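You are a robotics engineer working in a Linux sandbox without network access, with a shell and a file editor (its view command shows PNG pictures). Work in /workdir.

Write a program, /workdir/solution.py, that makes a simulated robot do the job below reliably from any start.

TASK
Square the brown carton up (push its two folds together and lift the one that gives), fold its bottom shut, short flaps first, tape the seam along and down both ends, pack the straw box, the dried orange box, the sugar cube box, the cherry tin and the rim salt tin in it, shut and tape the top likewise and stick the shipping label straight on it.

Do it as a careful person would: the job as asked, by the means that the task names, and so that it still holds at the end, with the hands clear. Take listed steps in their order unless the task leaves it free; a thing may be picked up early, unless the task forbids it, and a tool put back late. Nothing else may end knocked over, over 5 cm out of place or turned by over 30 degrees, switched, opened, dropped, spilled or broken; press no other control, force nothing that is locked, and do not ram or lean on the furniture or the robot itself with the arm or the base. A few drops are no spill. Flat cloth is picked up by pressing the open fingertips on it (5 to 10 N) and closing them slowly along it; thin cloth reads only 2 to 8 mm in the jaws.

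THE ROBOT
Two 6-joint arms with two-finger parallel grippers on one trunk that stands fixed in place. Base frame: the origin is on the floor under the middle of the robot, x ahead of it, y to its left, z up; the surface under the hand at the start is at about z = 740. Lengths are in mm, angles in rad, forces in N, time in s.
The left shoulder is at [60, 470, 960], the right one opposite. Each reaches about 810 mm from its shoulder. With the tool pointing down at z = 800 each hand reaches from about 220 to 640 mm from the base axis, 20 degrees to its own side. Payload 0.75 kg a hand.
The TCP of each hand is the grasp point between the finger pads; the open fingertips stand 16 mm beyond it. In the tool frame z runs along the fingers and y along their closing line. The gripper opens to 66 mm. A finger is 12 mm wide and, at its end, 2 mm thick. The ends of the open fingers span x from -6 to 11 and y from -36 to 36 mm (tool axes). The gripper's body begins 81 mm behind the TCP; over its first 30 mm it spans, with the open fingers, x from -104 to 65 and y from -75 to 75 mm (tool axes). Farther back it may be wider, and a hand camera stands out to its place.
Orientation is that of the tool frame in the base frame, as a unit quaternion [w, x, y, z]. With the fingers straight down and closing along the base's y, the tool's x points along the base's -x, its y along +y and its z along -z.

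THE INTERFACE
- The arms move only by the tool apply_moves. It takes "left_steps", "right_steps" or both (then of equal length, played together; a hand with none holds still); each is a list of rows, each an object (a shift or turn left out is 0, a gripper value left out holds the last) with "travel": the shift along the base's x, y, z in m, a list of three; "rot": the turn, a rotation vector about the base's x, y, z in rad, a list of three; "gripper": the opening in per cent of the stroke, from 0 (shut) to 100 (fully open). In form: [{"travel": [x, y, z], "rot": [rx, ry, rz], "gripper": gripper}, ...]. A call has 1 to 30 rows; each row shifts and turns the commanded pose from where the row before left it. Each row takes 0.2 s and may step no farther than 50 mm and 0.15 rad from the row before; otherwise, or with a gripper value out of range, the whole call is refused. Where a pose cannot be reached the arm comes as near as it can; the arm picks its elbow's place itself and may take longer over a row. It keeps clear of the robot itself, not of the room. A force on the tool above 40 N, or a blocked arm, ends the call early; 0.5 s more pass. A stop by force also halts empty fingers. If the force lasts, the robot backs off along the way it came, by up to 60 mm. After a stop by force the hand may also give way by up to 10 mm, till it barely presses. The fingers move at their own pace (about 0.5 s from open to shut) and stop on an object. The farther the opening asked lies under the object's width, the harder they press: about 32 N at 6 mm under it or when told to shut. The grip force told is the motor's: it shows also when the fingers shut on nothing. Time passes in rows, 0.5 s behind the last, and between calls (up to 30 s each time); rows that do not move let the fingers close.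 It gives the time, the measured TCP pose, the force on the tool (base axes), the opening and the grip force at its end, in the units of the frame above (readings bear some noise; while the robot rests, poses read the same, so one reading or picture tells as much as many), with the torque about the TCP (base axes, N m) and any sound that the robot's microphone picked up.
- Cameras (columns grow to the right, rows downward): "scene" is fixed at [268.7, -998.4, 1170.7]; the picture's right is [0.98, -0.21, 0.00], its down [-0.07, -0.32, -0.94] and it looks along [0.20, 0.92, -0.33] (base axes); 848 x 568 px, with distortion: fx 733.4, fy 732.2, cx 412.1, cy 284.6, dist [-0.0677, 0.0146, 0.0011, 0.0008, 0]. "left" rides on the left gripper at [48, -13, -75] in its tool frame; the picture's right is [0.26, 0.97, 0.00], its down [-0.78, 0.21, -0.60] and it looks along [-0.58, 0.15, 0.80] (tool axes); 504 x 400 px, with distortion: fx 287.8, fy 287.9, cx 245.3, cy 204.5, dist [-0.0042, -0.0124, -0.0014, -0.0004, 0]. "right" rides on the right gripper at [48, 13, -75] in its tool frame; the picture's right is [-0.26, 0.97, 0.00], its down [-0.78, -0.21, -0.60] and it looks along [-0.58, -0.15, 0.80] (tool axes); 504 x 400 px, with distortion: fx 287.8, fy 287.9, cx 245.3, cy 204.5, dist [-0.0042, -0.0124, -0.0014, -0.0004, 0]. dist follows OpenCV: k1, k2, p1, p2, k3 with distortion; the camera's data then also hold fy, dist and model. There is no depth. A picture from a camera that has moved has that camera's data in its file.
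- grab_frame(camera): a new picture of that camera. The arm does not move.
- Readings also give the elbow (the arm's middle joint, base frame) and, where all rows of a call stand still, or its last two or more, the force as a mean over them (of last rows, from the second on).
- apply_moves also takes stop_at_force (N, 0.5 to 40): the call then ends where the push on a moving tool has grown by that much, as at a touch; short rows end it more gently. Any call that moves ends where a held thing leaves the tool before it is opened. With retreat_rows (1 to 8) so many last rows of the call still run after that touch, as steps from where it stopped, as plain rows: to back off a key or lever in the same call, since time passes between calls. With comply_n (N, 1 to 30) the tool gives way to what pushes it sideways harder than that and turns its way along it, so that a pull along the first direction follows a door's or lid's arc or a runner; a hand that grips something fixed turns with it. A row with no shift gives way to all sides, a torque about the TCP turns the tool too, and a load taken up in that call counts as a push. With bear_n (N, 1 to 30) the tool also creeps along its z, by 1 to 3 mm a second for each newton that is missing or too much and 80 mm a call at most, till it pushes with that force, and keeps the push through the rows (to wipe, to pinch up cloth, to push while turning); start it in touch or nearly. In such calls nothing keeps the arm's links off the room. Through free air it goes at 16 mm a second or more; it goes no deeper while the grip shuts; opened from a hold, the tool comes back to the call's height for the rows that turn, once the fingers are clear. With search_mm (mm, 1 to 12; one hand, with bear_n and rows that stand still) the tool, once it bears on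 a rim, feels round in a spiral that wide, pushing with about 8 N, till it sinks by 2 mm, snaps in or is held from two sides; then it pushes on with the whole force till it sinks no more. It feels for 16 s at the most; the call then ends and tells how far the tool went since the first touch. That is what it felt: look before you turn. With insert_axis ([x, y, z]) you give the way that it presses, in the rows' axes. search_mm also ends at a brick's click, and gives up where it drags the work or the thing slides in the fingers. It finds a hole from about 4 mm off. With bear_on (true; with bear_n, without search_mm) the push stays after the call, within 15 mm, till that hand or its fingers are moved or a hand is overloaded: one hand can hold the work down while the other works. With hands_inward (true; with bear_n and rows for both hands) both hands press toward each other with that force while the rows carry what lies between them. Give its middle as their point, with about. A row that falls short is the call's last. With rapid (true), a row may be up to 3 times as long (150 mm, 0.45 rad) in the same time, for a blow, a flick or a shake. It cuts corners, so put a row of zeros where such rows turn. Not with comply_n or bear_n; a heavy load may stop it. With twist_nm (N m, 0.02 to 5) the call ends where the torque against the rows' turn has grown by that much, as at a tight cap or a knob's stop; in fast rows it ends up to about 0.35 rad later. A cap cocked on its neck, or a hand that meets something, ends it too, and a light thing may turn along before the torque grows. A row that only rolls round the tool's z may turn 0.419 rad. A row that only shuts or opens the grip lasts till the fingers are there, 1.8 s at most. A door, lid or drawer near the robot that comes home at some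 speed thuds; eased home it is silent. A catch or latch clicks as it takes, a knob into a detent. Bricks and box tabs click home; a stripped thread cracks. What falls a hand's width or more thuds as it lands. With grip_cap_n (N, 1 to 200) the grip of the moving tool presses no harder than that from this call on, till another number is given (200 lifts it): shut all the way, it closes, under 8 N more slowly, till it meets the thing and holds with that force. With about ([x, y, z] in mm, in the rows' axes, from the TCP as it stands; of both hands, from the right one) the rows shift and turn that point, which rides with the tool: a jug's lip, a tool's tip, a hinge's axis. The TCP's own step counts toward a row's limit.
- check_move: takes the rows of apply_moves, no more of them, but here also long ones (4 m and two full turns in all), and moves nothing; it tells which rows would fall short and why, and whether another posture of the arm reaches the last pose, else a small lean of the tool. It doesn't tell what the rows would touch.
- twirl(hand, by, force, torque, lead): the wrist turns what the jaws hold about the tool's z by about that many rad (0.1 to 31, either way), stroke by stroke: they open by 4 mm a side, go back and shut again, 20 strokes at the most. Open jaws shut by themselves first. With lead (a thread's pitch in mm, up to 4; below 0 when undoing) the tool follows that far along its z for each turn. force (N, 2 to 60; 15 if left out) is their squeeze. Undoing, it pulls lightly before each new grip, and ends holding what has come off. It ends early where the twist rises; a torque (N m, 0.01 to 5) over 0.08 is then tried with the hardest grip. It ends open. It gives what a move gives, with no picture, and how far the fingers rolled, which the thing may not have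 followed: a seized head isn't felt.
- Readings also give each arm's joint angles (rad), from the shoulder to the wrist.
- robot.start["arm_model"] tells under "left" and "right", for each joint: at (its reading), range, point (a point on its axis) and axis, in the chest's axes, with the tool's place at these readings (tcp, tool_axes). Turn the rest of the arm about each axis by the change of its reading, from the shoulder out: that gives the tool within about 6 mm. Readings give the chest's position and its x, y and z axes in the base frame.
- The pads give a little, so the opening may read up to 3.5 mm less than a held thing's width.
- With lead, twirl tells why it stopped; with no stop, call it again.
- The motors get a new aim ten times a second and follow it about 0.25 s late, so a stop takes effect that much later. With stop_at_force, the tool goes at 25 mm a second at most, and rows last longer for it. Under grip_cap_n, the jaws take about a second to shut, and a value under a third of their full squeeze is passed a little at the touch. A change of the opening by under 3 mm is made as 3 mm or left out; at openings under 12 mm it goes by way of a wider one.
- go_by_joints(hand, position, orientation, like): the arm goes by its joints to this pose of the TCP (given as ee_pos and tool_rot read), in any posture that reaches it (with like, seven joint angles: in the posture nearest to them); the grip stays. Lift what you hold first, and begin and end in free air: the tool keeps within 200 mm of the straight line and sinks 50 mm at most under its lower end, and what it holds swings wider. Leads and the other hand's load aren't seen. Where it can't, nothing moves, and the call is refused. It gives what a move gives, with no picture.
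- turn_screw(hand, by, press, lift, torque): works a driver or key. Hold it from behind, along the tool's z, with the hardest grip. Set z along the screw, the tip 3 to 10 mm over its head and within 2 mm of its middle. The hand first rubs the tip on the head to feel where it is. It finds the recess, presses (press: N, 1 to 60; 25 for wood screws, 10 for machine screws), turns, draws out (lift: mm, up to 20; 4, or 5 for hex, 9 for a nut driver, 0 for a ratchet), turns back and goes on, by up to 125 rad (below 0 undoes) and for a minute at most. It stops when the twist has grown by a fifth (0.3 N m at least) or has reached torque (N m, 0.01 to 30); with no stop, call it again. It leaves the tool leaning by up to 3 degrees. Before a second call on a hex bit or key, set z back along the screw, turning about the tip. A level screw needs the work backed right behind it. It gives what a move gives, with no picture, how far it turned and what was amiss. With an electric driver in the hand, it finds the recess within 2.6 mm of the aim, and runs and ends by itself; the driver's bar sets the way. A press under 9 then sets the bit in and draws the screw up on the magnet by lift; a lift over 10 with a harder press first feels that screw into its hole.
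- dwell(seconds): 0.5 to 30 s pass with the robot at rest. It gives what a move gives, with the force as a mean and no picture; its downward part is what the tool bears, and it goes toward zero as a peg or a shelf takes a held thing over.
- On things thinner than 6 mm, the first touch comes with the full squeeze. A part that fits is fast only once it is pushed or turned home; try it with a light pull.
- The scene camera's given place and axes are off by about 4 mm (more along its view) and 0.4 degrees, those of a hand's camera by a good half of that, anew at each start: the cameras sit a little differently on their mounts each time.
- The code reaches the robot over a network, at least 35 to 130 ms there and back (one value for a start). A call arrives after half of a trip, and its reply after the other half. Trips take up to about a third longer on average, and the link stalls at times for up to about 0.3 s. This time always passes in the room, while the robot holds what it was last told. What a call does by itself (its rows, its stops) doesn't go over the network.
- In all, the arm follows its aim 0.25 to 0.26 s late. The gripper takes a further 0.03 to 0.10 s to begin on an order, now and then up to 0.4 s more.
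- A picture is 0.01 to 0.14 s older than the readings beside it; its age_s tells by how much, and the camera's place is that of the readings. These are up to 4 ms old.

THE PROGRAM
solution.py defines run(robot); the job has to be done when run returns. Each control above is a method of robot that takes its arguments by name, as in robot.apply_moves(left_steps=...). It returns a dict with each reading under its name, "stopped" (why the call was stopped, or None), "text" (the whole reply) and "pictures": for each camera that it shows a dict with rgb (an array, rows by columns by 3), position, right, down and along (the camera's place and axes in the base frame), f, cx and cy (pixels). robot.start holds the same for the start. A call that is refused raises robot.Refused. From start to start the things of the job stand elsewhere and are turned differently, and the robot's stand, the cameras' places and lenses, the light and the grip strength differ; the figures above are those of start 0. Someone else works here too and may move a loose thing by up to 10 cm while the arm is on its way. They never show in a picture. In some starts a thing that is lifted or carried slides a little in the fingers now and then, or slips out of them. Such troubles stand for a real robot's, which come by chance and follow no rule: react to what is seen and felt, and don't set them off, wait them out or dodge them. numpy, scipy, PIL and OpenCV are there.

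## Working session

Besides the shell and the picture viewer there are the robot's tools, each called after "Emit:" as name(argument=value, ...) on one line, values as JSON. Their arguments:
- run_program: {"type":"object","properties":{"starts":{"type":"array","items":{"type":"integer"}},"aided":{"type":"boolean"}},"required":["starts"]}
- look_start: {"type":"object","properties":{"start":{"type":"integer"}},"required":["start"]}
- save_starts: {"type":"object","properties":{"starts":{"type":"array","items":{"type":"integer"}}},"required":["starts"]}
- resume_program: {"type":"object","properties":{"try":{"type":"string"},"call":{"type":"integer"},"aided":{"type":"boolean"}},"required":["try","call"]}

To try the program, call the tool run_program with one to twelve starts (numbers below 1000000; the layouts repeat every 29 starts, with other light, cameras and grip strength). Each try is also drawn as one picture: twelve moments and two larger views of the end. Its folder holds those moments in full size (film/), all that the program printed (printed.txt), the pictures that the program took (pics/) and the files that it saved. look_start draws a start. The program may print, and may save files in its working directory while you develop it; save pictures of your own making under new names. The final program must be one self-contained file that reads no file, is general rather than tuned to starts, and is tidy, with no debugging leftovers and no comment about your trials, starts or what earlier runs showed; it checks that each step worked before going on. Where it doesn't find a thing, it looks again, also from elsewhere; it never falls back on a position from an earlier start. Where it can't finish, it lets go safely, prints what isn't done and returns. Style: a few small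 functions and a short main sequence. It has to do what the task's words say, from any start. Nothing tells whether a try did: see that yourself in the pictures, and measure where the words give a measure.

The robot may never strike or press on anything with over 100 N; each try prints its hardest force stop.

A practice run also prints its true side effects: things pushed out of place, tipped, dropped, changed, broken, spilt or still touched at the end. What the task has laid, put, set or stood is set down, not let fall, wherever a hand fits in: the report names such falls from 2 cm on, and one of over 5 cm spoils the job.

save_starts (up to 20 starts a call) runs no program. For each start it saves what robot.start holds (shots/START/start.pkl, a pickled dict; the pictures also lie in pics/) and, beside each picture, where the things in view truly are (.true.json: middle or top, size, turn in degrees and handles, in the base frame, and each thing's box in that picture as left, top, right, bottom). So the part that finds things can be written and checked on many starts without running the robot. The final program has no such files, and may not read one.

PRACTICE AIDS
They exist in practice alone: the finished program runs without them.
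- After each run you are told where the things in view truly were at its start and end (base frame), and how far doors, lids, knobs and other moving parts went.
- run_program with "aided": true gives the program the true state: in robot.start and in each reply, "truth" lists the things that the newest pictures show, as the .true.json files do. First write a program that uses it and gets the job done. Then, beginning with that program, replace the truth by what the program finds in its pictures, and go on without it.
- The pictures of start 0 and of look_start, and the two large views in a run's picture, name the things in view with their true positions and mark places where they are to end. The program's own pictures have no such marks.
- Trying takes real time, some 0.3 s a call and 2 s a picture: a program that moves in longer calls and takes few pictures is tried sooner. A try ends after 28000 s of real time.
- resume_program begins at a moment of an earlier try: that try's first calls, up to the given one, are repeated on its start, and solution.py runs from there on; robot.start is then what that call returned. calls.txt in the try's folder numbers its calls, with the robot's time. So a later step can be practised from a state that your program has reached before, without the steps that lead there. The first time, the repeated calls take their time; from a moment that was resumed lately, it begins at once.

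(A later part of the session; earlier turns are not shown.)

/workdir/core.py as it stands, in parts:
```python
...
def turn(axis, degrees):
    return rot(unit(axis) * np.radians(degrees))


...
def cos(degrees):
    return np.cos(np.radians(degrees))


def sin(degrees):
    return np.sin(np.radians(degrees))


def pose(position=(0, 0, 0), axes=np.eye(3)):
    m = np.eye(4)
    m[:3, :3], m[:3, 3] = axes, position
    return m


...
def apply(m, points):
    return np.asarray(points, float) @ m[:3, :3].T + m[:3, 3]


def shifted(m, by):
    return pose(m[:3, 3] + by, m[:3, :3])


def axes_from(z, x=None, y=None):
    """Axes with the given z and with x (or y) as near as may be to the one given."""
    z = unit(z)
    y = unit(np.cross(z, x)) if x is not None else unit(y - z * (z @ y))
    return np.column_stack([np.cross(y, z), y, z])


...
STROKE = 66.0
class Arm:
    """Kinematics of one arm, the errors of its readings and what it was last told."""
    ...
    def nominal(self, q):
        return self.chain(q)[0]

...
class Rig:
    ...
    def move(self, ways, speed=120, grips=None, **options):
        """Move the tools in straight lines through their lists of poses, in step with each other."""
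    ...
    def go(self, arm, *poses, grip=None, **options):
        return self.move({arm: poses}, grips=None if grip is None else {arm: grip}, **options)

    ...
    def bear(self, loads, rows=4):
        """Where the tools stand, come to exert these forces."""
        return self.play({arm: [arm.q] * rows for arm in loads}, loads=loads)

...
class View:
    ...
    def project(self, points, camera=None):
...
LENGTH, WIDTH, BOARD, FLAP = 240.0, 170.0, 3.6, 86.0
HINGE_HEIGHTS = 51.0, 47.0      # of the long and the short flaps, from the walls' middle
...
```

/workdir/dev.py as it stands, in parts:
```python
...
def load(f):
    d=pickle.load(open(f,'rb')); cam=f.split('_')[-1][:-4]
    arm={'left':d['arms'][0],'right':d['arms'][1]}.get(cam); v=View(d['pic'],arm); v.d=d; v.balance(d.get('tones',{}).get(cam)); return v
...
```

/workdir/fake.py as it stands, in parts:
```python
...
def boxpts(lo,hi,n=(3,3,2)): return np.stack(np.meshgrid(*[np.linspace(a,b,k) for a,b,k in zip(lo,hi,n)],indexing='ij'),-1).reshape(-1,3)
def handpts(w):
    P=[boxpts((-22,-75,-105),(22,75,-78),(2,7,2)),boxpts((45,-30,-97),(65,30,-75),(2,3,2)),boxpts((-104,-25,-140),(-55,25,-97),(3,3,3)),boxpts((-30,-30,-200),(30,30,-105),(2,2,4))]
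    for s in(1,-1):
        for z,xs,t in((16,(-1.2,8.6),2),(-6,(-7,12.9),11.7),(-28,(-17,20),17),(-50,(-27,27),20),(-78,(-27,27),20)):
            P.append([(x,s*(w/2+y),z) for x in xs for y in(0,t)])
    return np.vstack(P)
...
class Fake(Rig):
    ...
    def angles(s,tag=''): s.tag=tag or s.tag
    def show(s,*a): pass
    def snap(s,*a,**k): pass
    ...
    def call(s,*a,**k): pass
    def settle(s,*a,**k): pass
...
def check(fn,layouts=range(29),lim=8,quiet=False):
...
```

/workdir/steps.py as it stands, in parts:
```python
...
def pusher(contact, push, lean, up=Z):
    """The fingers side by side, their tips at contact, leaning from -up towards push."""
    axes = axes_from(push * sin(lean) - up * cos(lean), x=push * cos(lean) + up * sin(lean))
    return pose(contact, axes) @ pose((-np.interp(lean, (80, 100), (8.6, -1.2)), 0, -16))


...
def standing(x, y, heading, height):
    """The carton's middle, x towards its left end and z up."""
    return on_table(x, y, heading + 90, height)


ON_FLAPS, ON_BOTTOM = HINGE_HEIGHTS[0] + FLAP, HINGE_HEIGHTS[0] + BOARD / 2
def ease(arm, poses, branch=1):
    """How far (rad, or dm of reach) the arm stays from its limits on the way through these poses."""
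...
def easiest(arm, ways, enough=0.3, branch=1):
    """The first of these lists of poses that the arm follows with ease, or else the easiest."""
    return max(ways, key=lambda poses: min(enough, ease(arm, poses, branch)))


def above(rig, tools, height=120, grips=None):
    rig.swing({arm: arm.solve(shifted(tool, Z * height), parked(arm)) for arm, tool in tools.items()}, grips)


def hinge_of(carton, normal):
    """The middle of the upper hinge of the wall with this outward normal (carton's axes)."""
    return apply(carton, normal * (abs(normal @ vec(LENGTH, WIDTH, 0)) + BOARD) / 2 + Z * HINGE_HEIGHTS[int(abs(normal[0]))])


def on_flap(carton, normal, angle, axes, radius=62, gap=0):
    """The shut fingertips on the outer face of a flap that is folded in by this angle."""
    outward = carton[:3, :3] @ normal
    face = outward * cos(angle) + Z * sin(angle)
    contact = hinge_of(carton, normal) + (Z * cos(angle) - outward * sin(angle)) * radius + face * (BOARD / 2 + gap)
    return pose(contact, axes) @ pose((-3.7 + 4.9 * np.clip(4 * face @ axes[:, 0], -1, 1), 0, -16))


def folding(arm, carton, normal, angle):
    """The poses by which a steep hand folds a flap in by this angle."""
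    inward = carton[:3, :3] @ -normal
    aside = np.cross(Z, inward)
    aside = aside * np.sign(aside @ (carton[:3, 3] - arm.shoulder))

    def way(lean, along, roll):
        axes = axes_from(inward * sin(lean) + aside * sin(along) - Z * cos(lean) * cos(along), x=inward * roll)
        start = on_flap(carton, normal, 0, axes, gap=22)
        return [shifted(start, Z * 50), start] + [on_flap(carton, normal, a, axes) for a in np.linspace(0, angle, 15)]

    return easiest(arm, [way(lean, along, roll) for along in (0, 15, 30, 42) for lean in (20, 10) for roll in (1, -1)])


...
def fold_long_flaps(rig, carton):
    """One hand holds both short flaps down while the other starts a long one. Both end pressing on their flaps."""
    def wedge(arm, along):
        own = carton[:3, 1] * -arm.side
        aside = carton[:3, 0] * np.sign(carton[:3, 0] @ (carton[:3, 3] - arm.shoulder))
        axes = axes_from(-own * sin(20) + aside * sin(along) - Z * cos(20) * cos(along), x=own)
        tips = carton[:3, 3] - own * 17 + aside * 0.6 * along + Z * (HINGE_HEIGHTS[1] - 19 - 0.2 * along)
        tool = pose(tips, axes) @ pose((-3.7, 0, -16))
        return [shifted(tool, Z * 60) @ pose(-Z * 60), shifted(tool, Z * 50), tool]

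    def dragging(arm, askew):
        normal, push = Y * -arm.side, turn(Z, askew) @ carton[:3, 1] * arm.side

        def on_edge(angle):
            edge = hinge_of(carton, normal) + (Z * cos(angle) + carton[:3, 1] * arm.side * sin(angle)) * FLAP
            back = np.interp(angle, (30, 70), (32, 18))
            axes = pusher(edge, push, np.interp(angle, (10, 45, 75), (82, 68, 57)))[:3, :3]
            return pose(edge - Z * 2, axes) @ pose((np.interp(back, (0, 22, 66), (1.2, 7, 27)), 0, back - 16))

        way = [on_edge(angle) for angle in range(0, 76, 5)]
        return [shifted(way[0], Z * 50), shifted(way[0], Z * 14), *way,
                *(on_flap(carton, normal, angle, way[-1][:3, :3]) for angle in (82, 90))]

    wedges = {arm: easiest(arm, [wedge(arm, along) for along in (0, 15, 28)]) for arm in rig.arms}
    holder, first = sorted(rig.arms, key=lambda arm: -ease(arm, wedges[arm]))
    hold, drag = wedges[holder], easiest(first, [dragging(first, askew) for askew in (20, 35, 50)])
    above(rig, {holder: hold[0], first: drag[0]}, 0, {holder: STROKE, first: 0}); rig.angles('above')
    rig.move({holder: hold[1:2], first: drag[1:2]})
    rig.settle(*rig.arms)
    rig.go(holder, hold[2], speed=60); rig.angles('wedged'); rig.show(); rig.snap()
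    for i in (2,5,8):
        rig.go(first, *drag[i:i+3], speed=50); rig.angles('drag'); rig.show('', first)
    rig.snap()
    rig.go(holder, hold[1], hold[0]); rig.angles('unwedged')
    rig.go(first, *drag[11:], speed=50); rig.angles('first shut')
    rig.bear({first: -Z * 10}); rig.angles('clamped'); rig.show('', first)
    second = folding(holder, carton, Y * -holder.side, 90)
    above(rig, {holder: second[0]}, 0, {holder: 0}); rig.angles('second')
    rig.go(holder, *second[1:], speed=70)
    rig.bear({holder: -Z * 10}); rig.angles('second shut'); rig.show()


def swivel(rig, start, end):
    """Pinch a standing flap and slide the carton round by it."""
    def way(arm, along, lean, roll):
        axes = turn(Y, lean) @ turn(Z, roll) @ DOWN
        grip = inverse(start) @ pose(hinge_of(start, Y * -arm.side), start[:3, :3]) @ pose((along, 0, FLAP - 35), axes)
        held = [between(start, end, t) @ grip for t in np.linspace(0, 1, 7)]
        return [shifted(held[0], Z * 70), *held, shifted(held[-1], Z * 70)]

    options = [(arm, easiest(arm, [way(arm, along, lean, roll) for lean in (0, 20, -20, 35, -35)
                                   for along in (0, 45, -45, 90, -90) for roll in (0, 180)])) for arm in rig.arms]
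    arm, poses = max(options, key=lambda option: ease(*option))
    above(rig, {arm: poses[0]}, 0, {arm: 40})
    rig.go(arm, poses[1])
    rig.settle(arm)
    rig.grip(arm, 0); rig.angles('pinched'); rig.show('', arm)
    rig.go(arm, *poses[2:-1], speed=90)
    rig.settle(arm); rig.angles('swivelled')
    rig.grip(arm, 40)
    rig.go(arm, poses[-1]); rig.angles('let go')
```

```bash
cd /workdir && cat > t4.py <<'E'
from dev import *
from steps import *
from fake import handpts
import sys
v=load(sys.argv[1]); d=v.d
im=np.clip(255*(v.rgb[:,:,::-1]/255.)**.45,0,255).astype(np.uint8); s=4
im=cv2.resize(im,None,fx=s,fy=s,interpolation=cv2.INTER_CUBIC)
P=[]
for a,c in zip(d['arms'],((0,0,255),(0,255,0))):
    p=apply(a.tool,handpts(d['r'][a.name+'_grip_width'])); P.append(p)
    for u in v.project(p): cv2.circle(im,(int((u[0]+.5)*s),int((u[1]+.5)*s)),2,c,-1)
D=np.linalg.norm(P[0][:,None]-P[1],axis=2); i,j=np.unravel_index(D.argmin(),D.shape); print(D.min(),handpts(0)[i],handpts(66)[j],P[0][i],P[1][j])
cv2.imwrite('v/m.png',im[50*s:230*s,280*s:520*s])
E
python3 t4.py runs/060_start0/p_116_scene.pkl
```

```text
3.883118513234597 [ 20.   0. -28.] [-104.    0.  -97.] [ 480.39    7.79 1048.59] [ 483.34    7.71 1051.12]
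```

View /workdir/v/m.png

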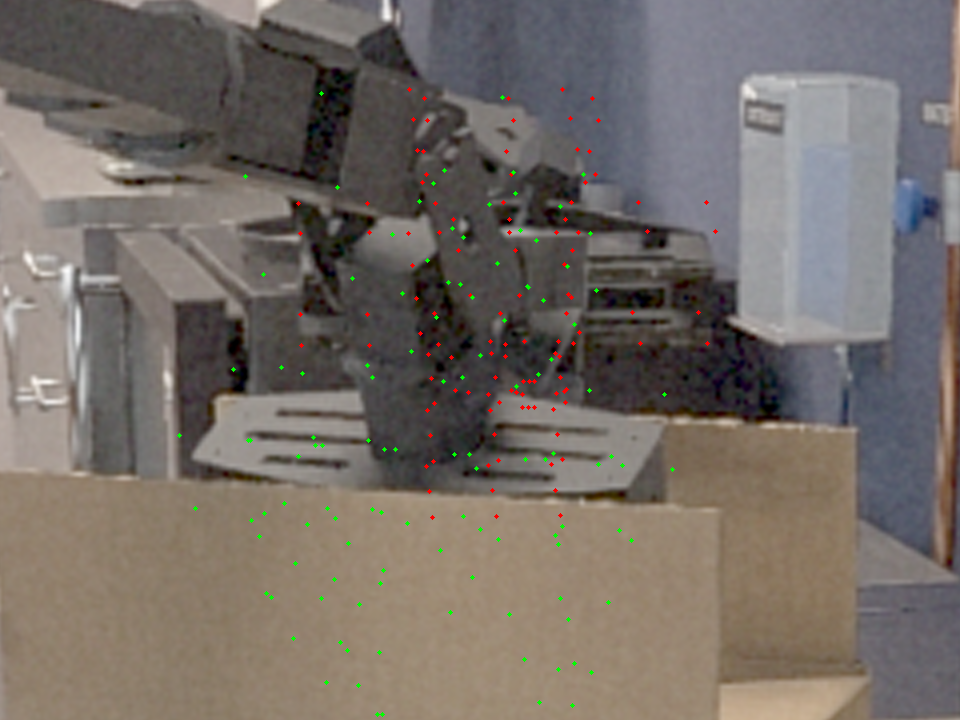

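```bash
cd /workdir
python3 - <<'E'
import re
s=open('steps.py').read()
old=s[s.index("    def dragging(arm, askew):"):s.index("def swivel(")]
new='''    def dragging(arm, askew):
        normal, push = Y * -arm.side, turn(Z, askew * arm.side) @ carton[:3, 1] * arm.side
        place = shifted(carton, carton[:3, 0] * -90 * np.sign(push @ carton[:3, 0]))

        def on_edge(angle):
            edge = hinge_of(place, normal) + (Z * cos(angle) + carton[:3, 1] * arm.side * sin(angle)) * FLAP
            back = np.interp(angle, (30, 70), (28, 18))
            axes = pusher(edge, push, np.interp(angle, (10, 45, 75), (82, 72, 57)))[:3, :3]
            return pose(edge - Z * 2, axes) @ pose((np.interp(back, (0, 22, 66), (1.2, 7, 27)), 0, back - 16))

        way = [on_edge(angle) for angle in range(0, 76, 5)]
        return [shifted(way[0], Z * 50), shifted(way[0], Z * 14), *way,
                *(on_flap(place, normal, angle, way[-1][:3, :3]) for angle in (82, 90))]

    wedges = {arm: easiest(arm, [wedge(arm, along) for along in (0, 15, 28)]) for arm in rig.arms}
    holder, first = sorted(rig.arms, key=lambda arm: -ease(arm, wedges[arm]))
    hold, drag = wedges[holder], easiest(first, [dragging(first, askew) for askew in (20, 35, 50)])
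    above(rig, {holder: hold[0], first: drag[0]}, 0, {holder: STROKE, first: 0}); rig.angles('above')
    rig.move({holder: hold[1:2], first: drag[1:2]})
    rig.settle(*rig.arms)
    rig.go(holder, hold[2], speed=60); rig.angles('wedged'); rig.show()
    for i in (2,5,8):
        rig.go(first, *drag[i:i+3], speed=50); rig.angles('drag'); rig.show('', first)
    rig.snap()
    rig.go(holder, hold[1], hold[0]); rig.angles('unwedged')
    rig.go(first, *drag[11:15], speed=50); rig.angles('first 60'); rig.show('', first)
    rig.go(first, *drag[15:], speed=50); rig.angles('first shut'); rig.show('', first)
    rig.bear({first: -Z * 10}); rig.angles('clamped'); rig.show('', first)
    second = folding(holder, carton, Y * -holder.side, 90)
    above(rig, {holder: second[0]}, 0, {holder: 0}); rig.angles('second')
    rig.go(holder, *second[1:8], speed=70); rig.angles('second half')
    rig.go(holder, *second[8:], speed=70)
    rig.bear({holder: -Z * 10}); rig.angles('second shut'); rig.show()


'''
open('steps.py','w').write(s.replace(old,new))
E
cat > t5.py <<'E'
from fake import *
from steps import *
def f(g):
    fold_long_flaps(g,standing(433,-51,59,ON_FLAPS))
check(f,[0],lim=25)
E
python3 t5.py
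```

```text
   r-jointstep@clamped 0:11 
   l-jointstep@ 0:13 
   arms@drag 0:-3 
```

Emit:
resume_program(try="057_start0", call=104, aided=true)

```text
start 0: the program ran to its end; ended at 263 s after 20 calls; force stops 0; side effects: kit carton left bottom is still touched; kit carton back bottom is still touched; kit carton front bottom is still touched; picture: runs/061_start0/film.png
truly, at the start (base frame, mm): brown carton middle [475.0, 35.0, 742.0], turned -90.0 degrees; straw box middle [310.0, 156.0, 753.0], turned -89.0 degrees; brown carton inside top [430.0, 35.0, 828.0], turned -90.0 degrees; dried orange box middle [402.0, 339.0, 757.0], turned -90.0 degrees; sugar cube box middle [507.0, 465.0, 755.0], turned -127.0 degrees; cherry tin middle [587.0, 300.0, 760.0], turned 159.0 degrees; rim salt tin middle [646.0, 207.0, 754.0], turned -94.0 degrees; shipping label middle [565.0, -505.0, 815.0], turned -90.0 degrees; brown carton left bottom flap middle [385.0, 70.0, 749.0], turned to 0.0 degrees (shut 90.0, open 0.0); brown carton left wall middle [475.0, 70.0, 749.0], turned to 2.0 degrees (shut 90.0, open 0.0); brown carton front bottom flap middle [381.0, 35.0, 742.0], turned to 0.0 degrees (shut 90.0, open 0.0); brown carton back bottom flap middle [381.0, -135.0, 752.0], turned to 0.0 degrees (shut 90.0, open 0.0); brown carton right bottom flap middle [385.0, -170.0, 745.0], turned to -0.0 degrees (shut 90.0, open 0.0); brown carton left top flap middle [565.0, 70.0, 749.0], turned to 0.0 degrees (shut 90.0, open 0.0); brown carton back wall middle [475.0, -135.0, 752.0], turned to 178.0 degrees (shut 90.0, open 0.0); brown carton front top flap middle [569.0, 35.0, 742.0], turned to 0.0 degrees (shut 90.0, open 0.0)
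truly, at the end (base frame, mm): brown carton middle [416.0, -61.0, 876.0], turned -25.0 degrees; straw box middle [310.0, 156.0, 753.0], turned -89.0 degrees; dried orange box middle [402.0, 339.0, 757.0], turned -90.0 degrees; sugar cube box middle [507.0, 465.0, 755.0], turned -127.0 degrees; cherry tin middle [587.0, 300.0, 760.0], turned 159.0 degrees; rim salt tin middle [646.0, 207.0, 754.0], turned -94.0 degrees; shipping label middle [565.0, -505.0, 815.0], turned -90.0 degrees; brown carton front bottom flap middle [417.0, -58.0, 970.0], turned to 3.6 degrees (shut 90.0, open 0.0); brown carton left wall middle [346.0, 68.0, 876.0], turned to 87.7 degrees (shut 90.0, open 0.0); brown carton back bottom flap middle [477.0, 54.0, 927.0], turned to 90.3 degrees (shut 90.0, open 0.0); brown carton right bottom flap middle [527.0, -16.0, 923.0], turned to 90.0 degrees (shut 90.0, open 0.0); brown carton front top flap middle [415.0, -62.0, 783.0], turned to -1.4 degrees (shut 90.0, open 0.0); brown carton back wall middle [496.0, 93.0, 876.0], turned to 92.3 degrees (shut 90.0, open 0.0); brown carton left top flap middle [346.0, 68.0, 786.0], turned to -0.0 degrees (shut 90.0, open 0.0); brown carton right wall middle [566.0, -36.0, 876.0], turned to 87.7 degrees (shut 90.0, open 0.0); brown carton back top flap middle [494.0, 89.0, 783.0], turned to 5.5 degrees (shut 90.0, open 0.0)
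truly, parts that move: brown carton left bottom flap turns from 90 (shut) to 0 (open) degrees: 0 at the start, 0 to 104.6 on the way, 96.9 at the end; brown carton left wall turns from 90 (shut) to 0 (open) degrees: 2 at the start, 2 to 88 on the way, 87.7 at the end; brown carton front bottom flap turns from 90 (shut) to 0 (open) degrees: 0 at the start, -0.3 to 3.6 on the way, 3.6 at the end; brown carton back bottom flap turns from 90 (shut) to 0 (open) degrees: 0 at the start, 0 to 90.3 on the way, 90.3 at the end; brown carton right bottom flap turns from 90 (shut) to 0 (open) degrees: -0 at the start, -0 to 93.3 on the way, 90 at the end; brown carton left top flap turns from 90 (shut) to 0 (open) degrees: 0 at the start, 0 to 0 on the way, -0 at the end; brown carton back wall turns from 90 (shut) to 0 (open) degrees: 178 at the start, 92 to 178 on the way, 92.3 at the end; brown carton front top flap turns from 90 (shut) to 0 (open) degrees: 0 at the start, -1.6 to 4.4 on the way, -1.4 at the end
#106 above front [384.0, -123.0, 876.0] -31.0 90 in [439.0, -48.0, 921.0] -84.0 lB=78 lw=87.7 rB=81 rw=87.7
#111 wedged front [384.0, -123.0, 876.0] -31.0 90 in [439.0, -48.0, 921.0] -84.0 lB=103 lw=87.7 rB=93 rw=87.7
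#111  l p[ 400   57 1036] e[ 1.6 -0.2  2.2] er[-0.4 -0.8  0. ] F[ 4 -2 -5] w0.0 q[0.5 0.4 1.7 1.6 1.2 1.1]
#111  r p[438 -37 924] e[-2.6  1.6  2.7] er[ 0.3 -0.1  0.4] F[2 2 5] w65.9 q[ 0.8  0.6  1.2  0.1  1.  -0.3]
#112 drag front [384.0, -123.0, 876.0] -31.0 90 in [439.0, -48.0, 921.0] -84.0 kB=8 lB=103 lw=87.7 rB=93 rw=87.7
#112  l p[ 393   47 1026] e[3.  3.5 6.9] er[-0.9 -0.3  0.5] F[2 3 6] w0.0 q[0.6 0.4 1.7 1.7 1.2 1. ]
#113 drag front [382.0, -130.0, 876.0] -30.0 90 in [439.0, -48.0, 921.0] -84.0 kB=17 kT=-2 fT=4 lB=104 lw=87.7 rB=93 rw=87.7
#113  l p[ 384   28 1021] e[ 4.7  2.5 10.1] er[-1.4 -0.   0.5] F[1 3 2] w0.0 q[0.6 0.4 1.7 1.6 1.1 1.1]
#114 drag front [382.0, -130.0, 876.0] -31.0 90 in [439.0, -48.0, 921.0] -84.0 kB=30 kT=-2 fT=4 lB=105 lw=87.7 rB=92 rw=87.7
#114  l p[ 374   12 1012] e[ 4.2  0.5 14.7] er[-1.9 -0.3  0.6] F[-4  6  8] w0.0 q[0.7 0.4 1.6 1.6 1.1 1.1]
#116 unwedged front [381.0, -132.0, 876.0] -31.0 90 in [439.0, -48.0, 921.0] -84.0 kB=30 kT=-2 lB=82 lw=87.9 rB=88 rw=87.9
#117 first 60 front [382.0, -124.0, 878.0] -31.0 90 in [439.0, -48.0, 921.0] -84.0 kB=52 kT=3 lB=86 lw=87.7 rB=89 rw=87.7
#117  l p[361  -4 990] e[-0.2 -2.8 16.6] er[-2.  -0.8 -0.1] F[-5  4  7] w0.0 q[0.7 0.4 1.6 1.4 1.  1.2]
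#118 first shut front [390.0, -77.0, 876.0] -34.0 90 in [439.0, -48.0, 921.0] -84.0 kB=80 lB=89 lw=87.7 rB=90 rw=87.7
#118  l p[368  27 949] e[-3.4 -2.3  9.2] er[-1.1 -0.5 -0.6] F[ 0 -2  7] w0.0 q[0.7 0.4 1.7 1.2 0.9 1.3]
#119 clamped front [389.0, -74.0, 876.0] -35.0 90 in [439.0, -48.0, 921.0] -84.0 kB=90 kT=4 lB=95 lw=88.0 rB=90
#119  l p[367  29 934] e[-3.8  0.2 -5.7] er[ 0.   0.3 -0.4] F[ 3 -3 14] w0.0 q[0.7 0.5 1.7 1.2 0.9 1.3]
#120 second front [389.0, -74.0, 876.0] -35.0 90 in [439.0, -48.0, 921.0] -84.0 kB=90 kT=4 lB=95 lw=88.0 rB=90
#121 second half front [389.0, -74.0, 876.0] -35.0 90 in [439.0, -48.0, 921.0] -84.0 kB=90 lB=95 lw=88.0 rB=90 rw=88.0
#123 second shut front [416.0, -61.0, 876.0] -25.0 90 in [439.0, -48.0, 921.0] -84.0 kB=90 fB=4 fT=-1 lB=97 lw=87.7 rB=90 rw=87.7
#123  l p[372  33 933] e[ 1.2  4.2 -6.8] er[ 0.2  0.2 -0. ] F[ 2  2 12] w0.0 q[0.7 0.5 1.7 1.2 0.9 1.3]
#123  r p[419 -74 928] e[ -2.2  -4.3 -19.8] er[-1.9  1.4 -0. ] F[ 1 -1  4] w0.0 q[ 0.8  0.5  1.4  0.1  1.  -0.3]
== mark long at call 124
```

```bash
cd /workdir && python3 - <<'E'
s=open('steps.py').read()
old=s[s.index("    def dragging(arm, askew):"):s.index("def swivel(")]
new='''    def dragging(arm, askew):
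        normal, push = Y * -arm.side, turn(Z, askew * arm.side) @ carton[:3, 1] * arm.side

        def on_edge(angle):
            edge = hinge_of(along(90), normal) + (Z * cos(angle) + carton[:3, 1] * arm.side * sin(angle)) * FLAP
            axes = pusher(edge, push, np.interp(angle, (10, 45, 90), (82, 73, 66)))[:3, :3]
            return pose(edge - Z * np.interp(angle, (0, 30, 60, 90), (2, 8, 8, -2)), axes) @ pose((8, 0, 24 - 16))

        way = [on_edge(angle) for angle in range(0, 91, 5)]
        return [shifted(way[0], Z * 50), shifted(way[0], Z * 14), *way]

    def along(distance):
        return shifted(carton, carton[:3, 0] * distance * np.sign(carton[:3, 0] @ (first.shoulder - carton[:3, 3])))

    wedges = {arm: easiest(arm, [wedge(arm, along) for along in (0, 15, 28)]) for arm in rig.arms}
    holder, first = sorted(rig.arms, key=lambda arm: -ease(arm, wedges[arm]))
    hold, drag = wedges[holder], easiest(first, [dragging(first, askew) for askew in (20, 35, 50)])
    above(rig, {holder: hold[0], first: drag[0]}, 0, {holder: STROKE, first: 0}); rig.angles('above')
    rig.move({holder: hold[1:2], first: drag[1:2]})
    rig.settle(*rig.arms)
    rig.go(holder, hold[2], speed=60); rig.angles('wedged'); rig.show()
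    rig.go(first, *drag[2:10], speed=50); rig.angles('drag'); rig.show('', first)
    rig.go(holder, hold[1], hold[0]); rig.angles('unwedged')
    rig.go(first, *drag[10:15], speed=50); rig.angles('first 60'); rig.show('', first)
    second = folding(holder, along(45), Y * -holder.side, 90, 68)
    above(rig, {holder: second[0]}, 0, {holder: 0}); rig.angles('second')
    rig.go(holder, *second[1:8], speed=70); rig.angles('second half'); rig.show(); rig.snap()
    rig.go(holder, *second[8:], speed=70); rig.angles('second shut'); rig.show()
    rig.bear({holder: -Z * 8})
    rig.go(first, *drag[15:], speed=50); rig.angles('first shut'); rig.show('', first)
    rig.bear({first: -Z * 15, holder: Z * 0}); rig.angles('clamped'); rig.show('', first); rig.snap()
    rig.go(holder, shifted(second[-1], Z * 40), shifted(second[-1], Z * 120 - carton[:3, 1] * holder.side * 60))
    rig.angles('off'); rig.show('', first)


'''
s=s.replace(old,new)
s=s.replace("def folding(arm, carton, normal, angle):","def folding(arm, carton, normal, angle, radius=62):").replace("start = on_flap(carton, normal, 0, axes, gap=22)","start = on_flap(carton, normal, 0, axes, radius, 22)").replace("[on_flap(carton, normal, a, axes) for a in np.linspace(0, angle, 15)]","[on_flap(carton, normal, a, axes, radius) for a in np.linspace(0, angle, 15)]")
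open('steps.py','w').write(s)
s=open('fake.py').read()
s=s.replace("boxpts((-104,-25,-140),(-55,25,-97),(3,3,3))","boxpts((-103,-22,-135),(-60,22,-98),(3,3,3))")
open('fake.py','w').write(s)
E
python3 t5.py
```

```text
   r-jointstep@first 60 0:11 
   l-jointstep@ 0:13 
   arms@wedged 0:-3 
```

Emit:
resume_program(try="057_start0", call=104, aided=true)

```text
start 0: the program ran to its end; ended at 262 s after 20 calls; force stops 0; side effects: kit carton left bottom is still touched; kit carton back bottom is still touched; picture: runs/062_start0/film.png
truly, at the start (base frame, mm): brown carton middle [475.0, 35.0, 742.0], turned -90.0 degrees; straw box middle [310.0, 156.0, 753.0], turned -89.0 degrees; brown carton inside top [430.0, 35.0, 828.0], turned -90.0 degrees; dried orange box middle [402.0, 339.0, 757.0], turned -90.0 degrees; sugar cube box middle [507.0, 465.0, 755.0], turned -127.0 degrees; cherry tin middle [587.0, 300.0, 760.0], turned 159.0 degrees; rim salt tin middle [646.0, 207.0, 754.0], turned -94.0 degrees; shipping label middle [565.0, -505.0, 815.0], turned -90.0 degrees; brown carton left bottom flap middle [385.0, 70.0, 749.0], turned to 0.0 degrees (shut 90.0, open 0.0); brown carton left wall middle [475.0, 70.0, 749.0], turned to 2.0 degrees (shut 90.0, open 0.0); brown carton front bottom flap middle [381.0, 35.0, 742.0], turned to 0.0 degrees (shut 90.0, open 0.0); brown carton back bottom flap middle [381.0, -135.0, 752.0], turned to 0.0 degrees (shut 90.0, open 0.0); brown carton right bottom flap middle [385.0, -170.0, 745.0], turned to -0.0 degrees (shut 90.0, open 0.0); brown carton left top flap middle [565.0, 70.0, 749.0], turned to 0.0 degrees (shut 90.0, open 0.0); brown carton back wall middle [475.0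, -135.0, 752.0], turned to 178.0 degrees (shut 90.0, open 0.0); brown carton front top flap middle [569.0, 35.0, 742.0], turned to 0.0 degrees (shut 90.0, open 0.0)
truly, at the end (base frame, mm): brown carton middle [455.0, -74.0, 877.0], turned -7.0 degrees; straw box middle [310.0, 156.0, 753.0], turned -89.0 degrees; dried orange box middle [402.0, 339.0, 757.0], turned -90.0 degrees; sugar cube box middle [507.0, 465.0, 755.0], turned -127.0 degrees; cherry tin middle [587.0, 300.0, 760.0], turned 159.0 degrees; rim salt tin middle [646.0, 207.0, 754.0], turned -94.0 degrees; shipping label middle [565.0, -505.0, 815.0], turned -90.0 degrees; brown carton left bottom flap middle [388.0, 21.0, 922.0], turned to 92.0 degrees (shut 90.0, open 0.0); brown carton left wall middle [345.0, 27.0, 876.0], turned to 89.1 degrees (shut 90.0, open 0.0); brown carton front bottom flap middle [457.0, -53.0, 965.0], turned to 29.6 degrees (shut 90.0, open 0.0); brown carton back bottom flap middle [472.0, 55.0, 927.0], turned to 90.4 degrees (shut 90.0, open 0.0); brown carton left top flap middle [346.0, 27.0, 786.0], turned to -0.0 degrees (shut 90.0, open 0.0); brown carton back wall middle [478.0, 98.0, 877.0], turned to 90.9 degrees (shut 90.0, open 0.0); brown carton front top flap middle [455.0, -71.0, 783.0], turned to 3.6 degrees (shut 90.0, open 0.0); brown carton back top flap middle [478.0, 97.0, 783.0], turned to 1.9 degrees (shut 90.0, open 0.0); brown carton right wall middle [587.0, -3.0, 878.0], turned to 89.1 degrees (shut 90.0, open 0.0)
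truly, parts that move: brown carton left bottom flap turns from 90 (shut) to 0 (open) degrees: 0 at the start, 0 to 104.8 on the way, 92 at the end; brown carton left wall turns from 90 (shut) to 0 (open) degrees: 2 at the start, 2 to 89.1 on the way, 89.1 at the end; brown carton front bottom flap turns from 90 (shut) to 0 (open) degrees: 0 at the start, -0.3 to 59.8 on the way, 29.6 at the end; brown carton back bottom flap turns from 90 (shut) to 0 (open) degrees: 0 at the start, 0 to 90.4 on the way, 90.4 at the end; brown carton right bottom flap turns from 90 (shut) to 0 (open) degrees: -0 at the start, -0 to 94.2 on the way, 90.9 at the end; brown carton left top flap turns from 90 (shut) to 0 (open) degrees: 0 at the start, 0 to 0 on the way, -0 at the end; brown carton back wall turns from 90 (shut) to 0 (open) degrees: 178 at the start, 90.9 to 178 on the way, 90.9 at the end; brown carton front top flap turns from 90 (shut) to 0 (open) degrees: 0 at the start, -3 to 3.6 on the way, 3.6 at the end
#106 above front [384.0, -123.0, 876.0] -31.0 90 in [439.0, -48.0, 921.0] -84.0 lB=78 lw=87.7 rB=81 rw=87.7
#111 wedged front [384.0, -123.0, 876.0] -31.0 90 in [439.0, -48.0, 921.0] -84.0 lB=104 lw=87.8 rB=94 rw=87.8
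#111  l p[ 400   61 1033] e[ 1.3 -0.1 -0.2] er[-0.2 -0.1  0.1] F[-6  4  0] w0.0 q[0.5 0.4 1.7 1.6 1.3 1.1]
#111  r p[438 -37 922] e[-3.   1.3  0.9] er[0.1 0.1 0.4] F[0 1 6] w65.9 q[ 0.8  0.6  1.2  0.1  1.  -0.3]
#112 drag front [384.0, -123.0, 876.0] -31.0 90 in [439.0, -48.0, 921.0] -84.0 kB=34 fT=1 lB=105 lw=87.7 rB=94 rw=87.7
#112  l p[ 374   18 1010] e[ 0.8 -0.4 13.5] er[-1.8 -0.3  0.1] F[-5  6  8] w0.0 q[0.6 0.4 1.7 1.6 1.1 1.1]
#113 unwedged front [384.0, -123.0, 876.0] -31.0 90 in [439.0, -48.0, 921.0] -84.0 kB=35 lB=83 lw=87.7 rB=89 rw=87.7
#114 first 60 front [384.0, -123.0, 877.0] -31.0 90 in [439.0, -48.0, 921.0] -84.0 kB=61 lB=87 lw=87.7 rB=89 rw=87.7
#114  l p[360  -6 979] e[-0.1 -2.  10.7] er[-1.3 -0.1 -0.1] F[-6  5  7] w0.0 q[0.7 0.5 1.6 1.6 1.  1.1]
#115 second front [384.0, -123.0, 877.0] -31.0 90 in [439.0, -48.0, 921.0] -84.0 kB=62 lB=87 lw=87.7 rB=89 rw=87.7
#116 second half front [435.0, -90.0, 877.0] -11.0 90 in [439.0, -48.0, 921.0] -84.0 kB=64 fB=6 lB=87 lw=87.9 rB=89 rw=87.9
#116  l p[360  -6 975] e[ 0.1 -2.   7.1] er[-0.9 -0.1 -0.3] F[-2  5  5] w0.0 q[0.7 0.5 1.6 1.6 1.  1.1]
#116  r p[ 365  -80 1000] e[ 0.6 -1.9 -0.7] er[-0.4  0.2 -0.2] F[ -7 -12  -3] w0.0 q[ 0.9  0.2  1.5  0.1  1.1 -0.2]
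#118 second shut front [456.0, -65.0, 876.0] -7.0 90 in [439.0, -48.0, 921.0] -84.0 kB=65 fB=34 fT=-2 lB=88 lw=88.8 rB=89 rw=88.8
#118  l p[367   0 973] e[7.  3.8 4.7] er[-0.1  0.2  0.5] F[-1 14  6] w0.0 q[0.7 0.5 1.6 1.5 1.  1.1]
#118  r p[392 -48 970] e[ 5.9 -6.7 22.1] er[ 0.9 -1.6 -0.7] F[ -5 -14  18] w0.0 q[ 0.9  0.4  1.4  0.1  1.  -0.2]
#120 first shut front [456.0, -71.0, 876.0] -7.0 90 in [439.0, -48.0, 921.0] -84.0 kB=86 fB=58 fT=2 lB=90 lw=88.9 rB=90 rw=88.9
#120  l p[362 -10 940] e[7.3 3.8 6.1] er[-0.7 -0.1  0.9] F[-5 12  5] w0.0 q[0.7 0.5 1.6 1.5 0.9 1.1]
#121 clamped front [455.0, -73.0, 876.0] -7.0 90 in [439.0, -48.0, 921.0] -84.0 kB=90 fB=60 fT=3 lB=92 lw=88.9 rB=90 rw=88.9
#121  l p[361 -11 933] e[ 6.8  3.4 -0.6] er[-0.2 -0.1  0.7] F[-1  9 21] w0.0 q[0.7 0.5 1.6 1.5 0.9 1.1]
#123 off front [455.0, -74.0, 877.0] -7.0 90 in [439.0, -48.0, 921.0] -84.0 kB=90 kT=2 fB=30 fT=4 lB=92 lw=89.1 rB=91
#123  l p[360 -12 934] e[5.7 2.2 0.1] er[-0.3 -0.3  0.5] F[-1  6 22] w0.0 q[0.7 0.5 1.6 1.5 0.9 1.1]
== mark long at call 124
```

```bash
cd /workdir
python3 - <<'E'
s=open('steps.py').read()
old=s[s.index("def folding("):s.index("def swivel(")]
new='''def folding(arm, carton, normal, angles, leans=(20, 10)):
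    """The poses by which a hand comes to a flap and folds it in through these angles."""
    inward = carton[:3, :3] @ -normal
    aside = np.cross(Z, inward)
    aside = aside * np.sign(aside @ (carton[:3, 3] - arm.shoulder))

    def way(lean, along, roll):
        axes = axes_from(inward * sin(lean) + aside * sin(along) - Z * cos(lean) * cos(along), x=inward * roll)
        start = on_flap(carton, normal, angles[0], axes, gap=22)
        return [shifted(start, Z * 50), start] + [on_flap(carton, normal, a, axes) for a in angles]

    return easiest(arm, [way(lean, along, roll) for along in (0, 15, 30, 42) for lean in leans for roll in (1, -1)])


def fold_together(rig, ways):
    """Opposed pushes, so that the carton doesn't slide."""
    above(rig, {arm: way[0] for arm, way in ways.items()}, 0, {arm: 0 for arm in rig.arms}); rig.angles('above')
    rig.move({arm: way[1:2] for arm, way in ways.items()})
    rig.settle(*rig.arms); rig.angles('near')
    rig.move({arm: way[2:6] for arm, way in ways.items()}, speed=70); rig.angles('fold')
    rig.move({arm: way[6:10] for arm, way in ways.items()}, speed=70); rig.angles('fold')
    rig.move({arm: way[10:] for arm, way in ways.items()}, speed=70); rig.angles('fold')


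def fold_short_flaps(rig, carton, angle):
    """Fold them so far in that they stay nearly shut."""
    ways = {arm: folding(arm, carton, X * arm.side, np.linspace(0, angle, 15)) for arm in rig.arms}
    fold_together(rig, ways)
    rig.call("dwell", seconds=5)
    rig.move({arm: [way[-4], way[-6], shifted(way[-6], Z * 130)] for arm, way in ways.items()}); rig.angles('off')


def crease_long_flap(rig, carton):
    """The right hand holds both short flaps down, while the left one draws a long flap over them by its edge."""
    left, right = rig.arms
    along, across = carton[:3, 0], carton[:3, 1]

    def wedge(lean):
        axes = axes_from(-across * sin(20) - along * sin(lean) - Z * cos(20) * cos(lean), x=across)
        tips = carton[:3, 3] - across * 17 - along * 0.6 * lean + Z * (HINGE_HEIGHTS[1] - 19 - 0.2 * lean)
        tool = pose(tips, axes) @ pose((-3.7, 0, -16))
        return [shifted(tool, Z * 60) @ pose(-Z * 60), shifted(tool, Z * 50), tool]

    def dragging(askew):
        def on_edge(angle):
            edge = hinge_of(carton, -Y) + along * 90 + (Z * cos(angle) + across * sin(angle)) * FLAP
            axes = pusher(edge, turn(Z, askew) @ across, np.interp(angle, (10, 45, 90), (82, 73, 66)))[:3, :3]
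            return pose(edge - Z * np.interp(angle, (0, 30), (2, 8)), axes) @ pose((8, 0, 8))

        way = [on_edge(angle) for angle in range(0, 66, 5)]
        return [shifted(way[0], Z * 50), shifted(way[0], Z * 14), *way]

    hold = easiest(right, [wedge(lean) for lean in (0, 15, 28)])
    drag = easiest(left, [dragging(askew) for askew in (20, 35, 50)])
    above(rig, {right: hold[0], left: drag[0]}, 0, {right: STROKE, left: 0}); rig.angles('above')
    rig.move({right: hold[1:2], left: drag[1:2]})
    rig.settle(*rig.arms)
    rig.go(right, hold[2], speed=60); rig.angles('wedged')
    rig.go(left, *drag[2:10], speed=50); rig.angles('drag')
    rig.go(right, hold[1], hold[0])
    rig.go(left, *drag[10:], speed=50); rig.angles('creased')
    rig.go(left, *drag[-2:7:-1], shifted(drag[8], Z * 60), speed=80); rig.angles('let go')


def holding_seam(carton, along, askew=35, across=0):
    """The left hand lying low, its fingertips over the seam."""
    return pusher(apply(carton, (along, 5 + across, ON_BOTTOM)), turn(Z, askew) @ carton[:3, 1], 62)


def fold_long_flaps(rig, carton):
    """Shut both; the left hand stays on the seam."""
    left, right = rig.arms
    crease_long_flap(rig, carton)
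    stages = np.linspace(0, 90, 13)
    ways = {left: folding(left, carton, -Y, np.interp(stages, (0, 15, 60, 90), (33, 50, 60, 90)), (45, 35, 20)),
            right: folding(right, carton, Y, stages)}
    fold_together(rig, ways)
    rig.bear({left: -Z * 5, right: -Z * 5}); rig.angles('shut'); rig.show(); rig.snap()
    rig.go(left, holding_seam(carton, 45, across=-30), speed=60); rig.angles('slid')
    rig.go(left, holding_seam(carton, 45), speed=40); rig.angles('on seam')
    rig.bear({left: -Z * 15, right: Z * 0}); rig.angles('clamped'); rig.show('', left); rig.snap()
    rig.go(right, shifted(ways[right][-1], Z * 30 + carton[:3, 1] * 20), shifted(ways[right][-1], Z * 120 + carton[:3, 1] * 80))
    rig.angles('off'); rig.show('', left)


'''
s=s.replace(old,new)
open('steps.py','w').write(s)
E
python3 t5.py
```

```text
   r-jointstep@let go 0:11 
   l-jointstep@let go 0:13 
   arms@wedged 0:-3 
```

Emit:
resume_program(try="057_start0", call=104, aided=true)

```text
start 0: the program ran to its end; ended at 274 s after 27 calls; force stops 0; side effects: kit carton left bottom is still touched; kit carton back bottom is still touched; picture: runs/063_start0/film.png
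truly, at the start (base frame, mm): brown carton middle [475.0, 35.0, 742.0], turned -90.0 degrees; straw box middle [310.0, 156.0, 753.0], turned -89.0 degrees; brown carton inside top [430.0, 35.0, 828.0], turned -90.0 degrees; dried orange box middle [402.0, 339.0, 757.0], turned -90.0 degrees; sugar cube box middle [507.0, 465.0, 755.0], turned -127.0 degrees; cherry tin middle [587.0, 300.0, 760.0], turned 159.0 degrees; rim salt tin middle [646.0, 207.0, 754.0], turned -94.0 degrees; shipping label middle [565.0, -505.0, 815.0], turned -90.0 degrees; brown carton left bottom flap middle [385.0, 70.0, 749.0], turned to 0.0 degrees (shut 90.0, open 0.0); brown carton left wall middle [475.0, 70.0, 749.0], turned to 2.0 degrees (shut 90.0, open 0.0); brown carton front bottom flap middle [381.0, 35.0, 742.0], turned to 0.0 degrees (shut 90.0, open 0.0); brown carton back bottom flap middle [381.0, -135.0, 752.0], turned to 0.0 degrees (shut 90.0, open 0.0); brown carton right bottom flap middle [385.0, -170.0, 745.0], turned to -0.0 degrees (shut 90.0, open 0.0); brown carton left top flap middle [565.0, 70.0, 749.0], turned to 0.0 degrees (shut 90.0, open 0.0); brown carton back wall middle [475.0, -135.0, 752.0], turned to 178.0 degrees (shut 90.0, open 0.0); brown carton front top flap middle [569.0, 35.0, 742.0], turned to 0.0 degrees (shut 90.0, open 0.0)
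truly, at the end (base frame, mm): brown carton middle [406.0, -90.0, 876.0], turned -26.0 degrees; straw box middle [310.0, 156.0, 753.0], turned -89.0 degrees; dried orange box middle [402.0, 339.0, 757.0], turned -90.0 degrees; sugar cube box middle [507.0, 465.0, 755.0], turned -127.0 degrees; cherry tin middle [587.0, 300.0, 760.0], turned 159.0 degrees; rim salt tin middle [646.0, 207.0, 754.0], turned -94.0 degrees; shipping label middle [565.0, -505.0, 815.0], turned -90.0 degrees; brown carton left bottom flap middle [375.0, 20.0, 922.0], turned to 90.8 degrees (shut 90.0, open 0.0); brown carton back bottom flap middle [468.0, 24.0, 927.0], turned to 90.3 degrees (shut 90.0, open 0.0); brown carton front bottom flap middle [406.0, -90.0, 970.0], turned to 1.4 degrees (shut 90.0, open 0.0); brown carton left wall middle [338.0, 41.0, 876.0], turned to 88.2 degrees (shut 90.0, open 0.0); brown carton right bottom flap middle [518.0, -48.0, 923.0], turned to 90.1 degrees (shut 90.0, open 0.0); brown carton back wall middle [488.0, 63.0, 876.0], turned to 91.8 degrees (shut 90.0, open 0.0); brown carton left top flap middle [338.0, 41.0, 786.0], turned to -0.0 degrees (shut 90.0, open 0.0); brown carton front top flap middle [408.0, -85.0, 782.0], turned to 7.5 degrees (shut 90.0, open 0.0); brown carton right wall middle [556.0, -68.0, 876.0], turned to 88.2 degrees (shut 90.0, open 0.0)
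truly, parts that move: brown carton left bottom flap turns from 90 (shut) to 0 (open) degrees: 0 at the start, 0 to 105.2 on the way, 90.8 at the end; brown carton left wall turns from 90 (shut) to 0 (open) degrees: 2 at the start, 2 to 89.3 on the way, 88.2 at the end; brown carton front bottom flap turns from 90 (shut) to 0 (open) degrees: 0 at the start, -0.3 to 6.4 on the way, 1.4 at the end; brown carton back bottom flap turns from 90 (shut) to 0 (open) degrees: 0 at the start, 0 to 90.3 on the way, 90.3 at the end; brown carton right bottom flap turns from 90 (shut) to 0 (open) degrees: -0 at the start, -0 to 95.4 on the way, 90.1 at the end; brown carton left top flap turns from 90 (shut) to 0 (open) degrees: 0 at the start, 0 to 0 on the way, -0 at the end; brown carton back wall turns from 90 (shut) to 0 (open) degrees: 178 at the start, 90.7 to 178 on the way, 91.8 at the end; brown carton front top flap turns from 90 (shut) to 0 (open) degrees: 0 at the start, -1.4 to 7.5 on the way, 7.5 at the end
#106 above front [384.0, -123.0, 876.0] -31.0 90 in [439.0, -48.0, 921.0] -84.0 lB=78 lw=87.7 rB=81 rw=87.7
#111 wedged front [384.0, -123.0, 876.0] -31.0 90 in [439.0, -48.0, 921.0] -84.0 lB=104 lw=87.7 rB=95 rw=87.7
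#112 drag front [383.0, -125.0, 876.0] -31.0 90 in [439.0, -48.0, 921.0] -84.0 kB=34 kT=-1 fT=2 lB=105 lw=87.7 rB=95 rw=87.7
#114 creased front [384.0, -123.0, 877.0] -31.0 90 in [439.0, -48.0, 921.0] -84.0 kB=66 lB=87 lw=87.7 rB=89 rw=87.7
#115 let go front [375.0, -121.0, 876.0] -34.0 90 in [439.0, -48.0, 921.0] -84.0 kB=31 kT=2 lB=82 lw=87.8 rB=88 rw=87.8
#116 above front [375.0, -121.0, 876.0] -34.0 90 in [439.0, -48.0, 921.0] -84.0 kB=31 kT=2 lB=82 lw=87.8 rB=88 rw=87.8
#120 near front [375.0, -121.0, 876.0] -34.0 90 in [439.0, -48.0, 921.0] -84.0 kB=31 kT=2 lB=82 lw=87.8 rB=88 rw=87.8
#121 fold front [393.0, -117.0, 876.0] -33.0 90 in [439.0, -48.0, 921.0] -84.0 kB=33 kT=5 fB=5 lB=82 lw=88.0 rB=88 rw=88.0
#122 fold front [405.0, -97.0, 876.0] -36.0 91 in [456.0, -27.0, 920.0] -36.0 kB=38 fB=6 lB=83 lw=88.0 rB=88 rw=88.0
  #123 >> ['stopped in row 5 (left hand): the arm was blocked; the commanded pose is now the measured one']
#123 fold front [419.0, -77.0, 877.0] -40.0 91 in [476.0, -10.0, 919.0] -40.0 kB=47 fB=4 fT=-1 lB=85 lw=87.8 rB=89 rw=87.8
#124 shut front [417.0, -80.0, 880.0] -40.0 92 in [474.0, -12.0, 921.0] -40.0 kB=48 fB=4 fT=-1 lB=85 lw=87.9 rB=89 rw=87.9
#124  l p[511  40 969] e[-0.8  1.4 -3.2] er[ 0.6  0.1 -0.1] F[0 0 4] w0.0 q[0.6 0.6 1.4 1.  0.7 0.8]
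#124  r p[416 -86 952] e[-1.5 -3.4 -3. ] er[-0.7  0.6 -0.1] F[4 3 3] w0.0 q[ 0.8  0.4  1.4  0.1  1.1 -0.3]
#126 slid front [410.0, -76.0, 876.0] -30.0 90 in [474.0, -12.0, 921.0] -40.0 kB=90 fB=4 fT=1 lB=90 lw=89.3 rB=90 rw=89.3
#127 on seam front [413.0, -81.0, 876.0] -26.0 90 in [474.0, -12.0, 921.0] -40.0 kB=90 fB=6 fT=2 lB=91 lw=87.7 rB=90 rw=87.7
#128 clamped front [412.0, -83.0, 876.0] -26.0 90 in [474.0, -12.0, 921.0] -40.0 kB=90 fB=6 fT=2 lB=91 lw=87.7 rB=90 rw=87.7
#128  l p[408  -3 934] e[16.9 10.9  4.8] er[-0.7 -0.8  1.3] F[-1 16 26] w0.0 q[0.7 0.5 1.7 1.6 0.7 1.2]
#130 off front [406.0, -90.0, 876.0] -26.0 90 in [474.0, -12.0, 921.0] -40.0 kB=90 fB=1 fT=7 lB=91 lw=88.1 rB=90 rw=88.1
#130  l p[399 -10 934] e[8.9 4.3 4.2] er[-0.9 -0.7  0.4] F[ 0  7 24] w0.0 q[0.7 0.5 1.7 1.6 0.7 1.2]
== mark long at call 131
```

```bash
cd /workdir && ls runs/063_start0/*.png runs/063_start0/film; sed -i 's/im\[50\*s:230\*s,280\*s:520\*s\]/im[20*s:250*s,260*s:540*s]/; s/^for a,c in zip/for a,c in zip/' t4.py; python3 t4.py runs/063_start0/p_125_scene.pkl; python3 t4.py runs/062_start0/p_122_scene.pkl;  python3 t4.py runs/063_start0/p_125_scene.pkl; python3 - <<'E'
import pickle
from dev import *
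from fake import handpts
f=open('runs/063_start0/load.pkl','rb'); rec=[]
while 1:
    try: rec.append(pickle.load(f))
    except EOFError: break
L,R=Arm('left',1),Arm('right',-1)
for r in rec[-11:]:
    P=[apply(a.nominal(x[2]),handpts(0)) for a,x in zip((L,R),r)]
    D=np.linalg.norm(P[0][:,None]-P[1],axis=2); i,j=np.unravel_index(D.argmin(),D.shape)
    print(f'{D.min():.0f}',handpts(0)[i],handpts(0)[j],[ (np.round(a.nominal(x[2])[:3,3]-a.nominal(x[1])[:3,3]),np.round(x[4])) for a,x in zip((L,R),r)].__repr__().replace('array',''))
print(L.nominal(rec[-8][0][2]))
E
```

```text
runs/063_start0/film.png
runs/063_start0/p_125_scene.png
runs/063_start0/p_129_scene.png
runs/063_start0/p_131_scene.png

runs/063_start0/film:
00_225s.png
01_238s.png
02_238s.png
03_251s.png
04_251s.png
05_264s.png
06_264s.png
07_272s.png
08_272s.png
09_274s.png
10_274s.png
11_274s.png
83.318359813098 [ 65. -30. -75.] [-103.   22.  -98.] [ 472.14   57.44 1063.9 ] [ 433.77  -15.44 1076.5 ]
32.143622976342776 [ 12.9 -11.7  -6. ] [-7.  44.7 -6. ] [372.55 -12.75 947.69] [384.24 -36.32 966.14]
83.318359813098 [ 65. -30. -75.] [-103.   22.  -98.] [ 472.14   57.44 1063.9 ] [ 433.77  -15.44 1076.5 ]
149 [ 65. -30. -75.] [-103.   22.  -98.] [(([-1., -2.,  1.]), ([-9.,  7.,  0.])), (([-1., -1., -3.]), ([-2., -1., -1.]))]
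150 [ 65. -30. -75.] [-103.   22.  -98.] [(([ 1., -1.,  1.]), ([-3.,  2.,  1.])), (([-0., -0., -0.]), ([-6., -6., -4.]))]
151 [ 65. -30. -75.] [-103.   22.  -98.] [(([ 0.,  0., -2.]), ([10., -8., -0.])), (([ 0., -0.,  0.]), ([-7., -6., -3.]))]
104 [ 65. -30. -75.] [-103.   22.  -98.] [(([24., 20., 10.]), ([ 9., 14., 11.])), (([ -1., -11.,  -5.]), ([-18., -24.,  -2.]))]
91 [ 65. -30. -75.] [-103.   22.  -98.] [(([43., 37., 11.]), ([15., 17., 10.])), (([ -4., -12.,  -4.]), ([-20., -27.,   1.]))]
81 [ 65. -30. -75.] [-103.   22.  -98.] [(([68., 56., 33.]), ([0., 2., 1.])), (([ -4., -13.,   8.]), ([6., 7., 2.]))]
82 [ 65. -30. -75.] [-103.   22.  -98.] [(([-1.,  1., -3.]), ([0., 0., 4.])), (([-1., -3., -3.]), ([4., 3., 3.]))]
82 [ 8.6  2.  16. ] [-7.  11.7 -6. ] [(([12.,  8.,  8.]), ([14., -2.,  7.])), (([-2., -5., -4.]), ([ 0., -2.,  2.]))]
65 [ 8.6 -2.  16. ] [-1.2  2.  16. ] [(([17., 12.,  5.]), ([-3., 20., 14.])), (([ 0., -9., -5.]), ([-1., -5.,  3.]))]
64 [ 8.6 -2.  16. ] [-1.2  2.  16. ] [(([17., 11.,  5.]), ([-1., 16., 26.])), (([ -1., -10.,  -5.]), ([ -9., -14.,  -5.]))]
162 [ 65.  30. -75.] [-1.2  2.  16. ] [(([9., 4., 4.]), ([ 0.,  7., 24.])), (([-1., -4.,  2.]), ([-1.,  0., -5.]))]
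[[ -0.73  -0.67   0.12 481.34]
 [ -0.46   0.36  -0.81  15.68]
 [  0.5   -0.65  -0.57 983.94]
 [  0.     0.     0.     1.  ]]
```

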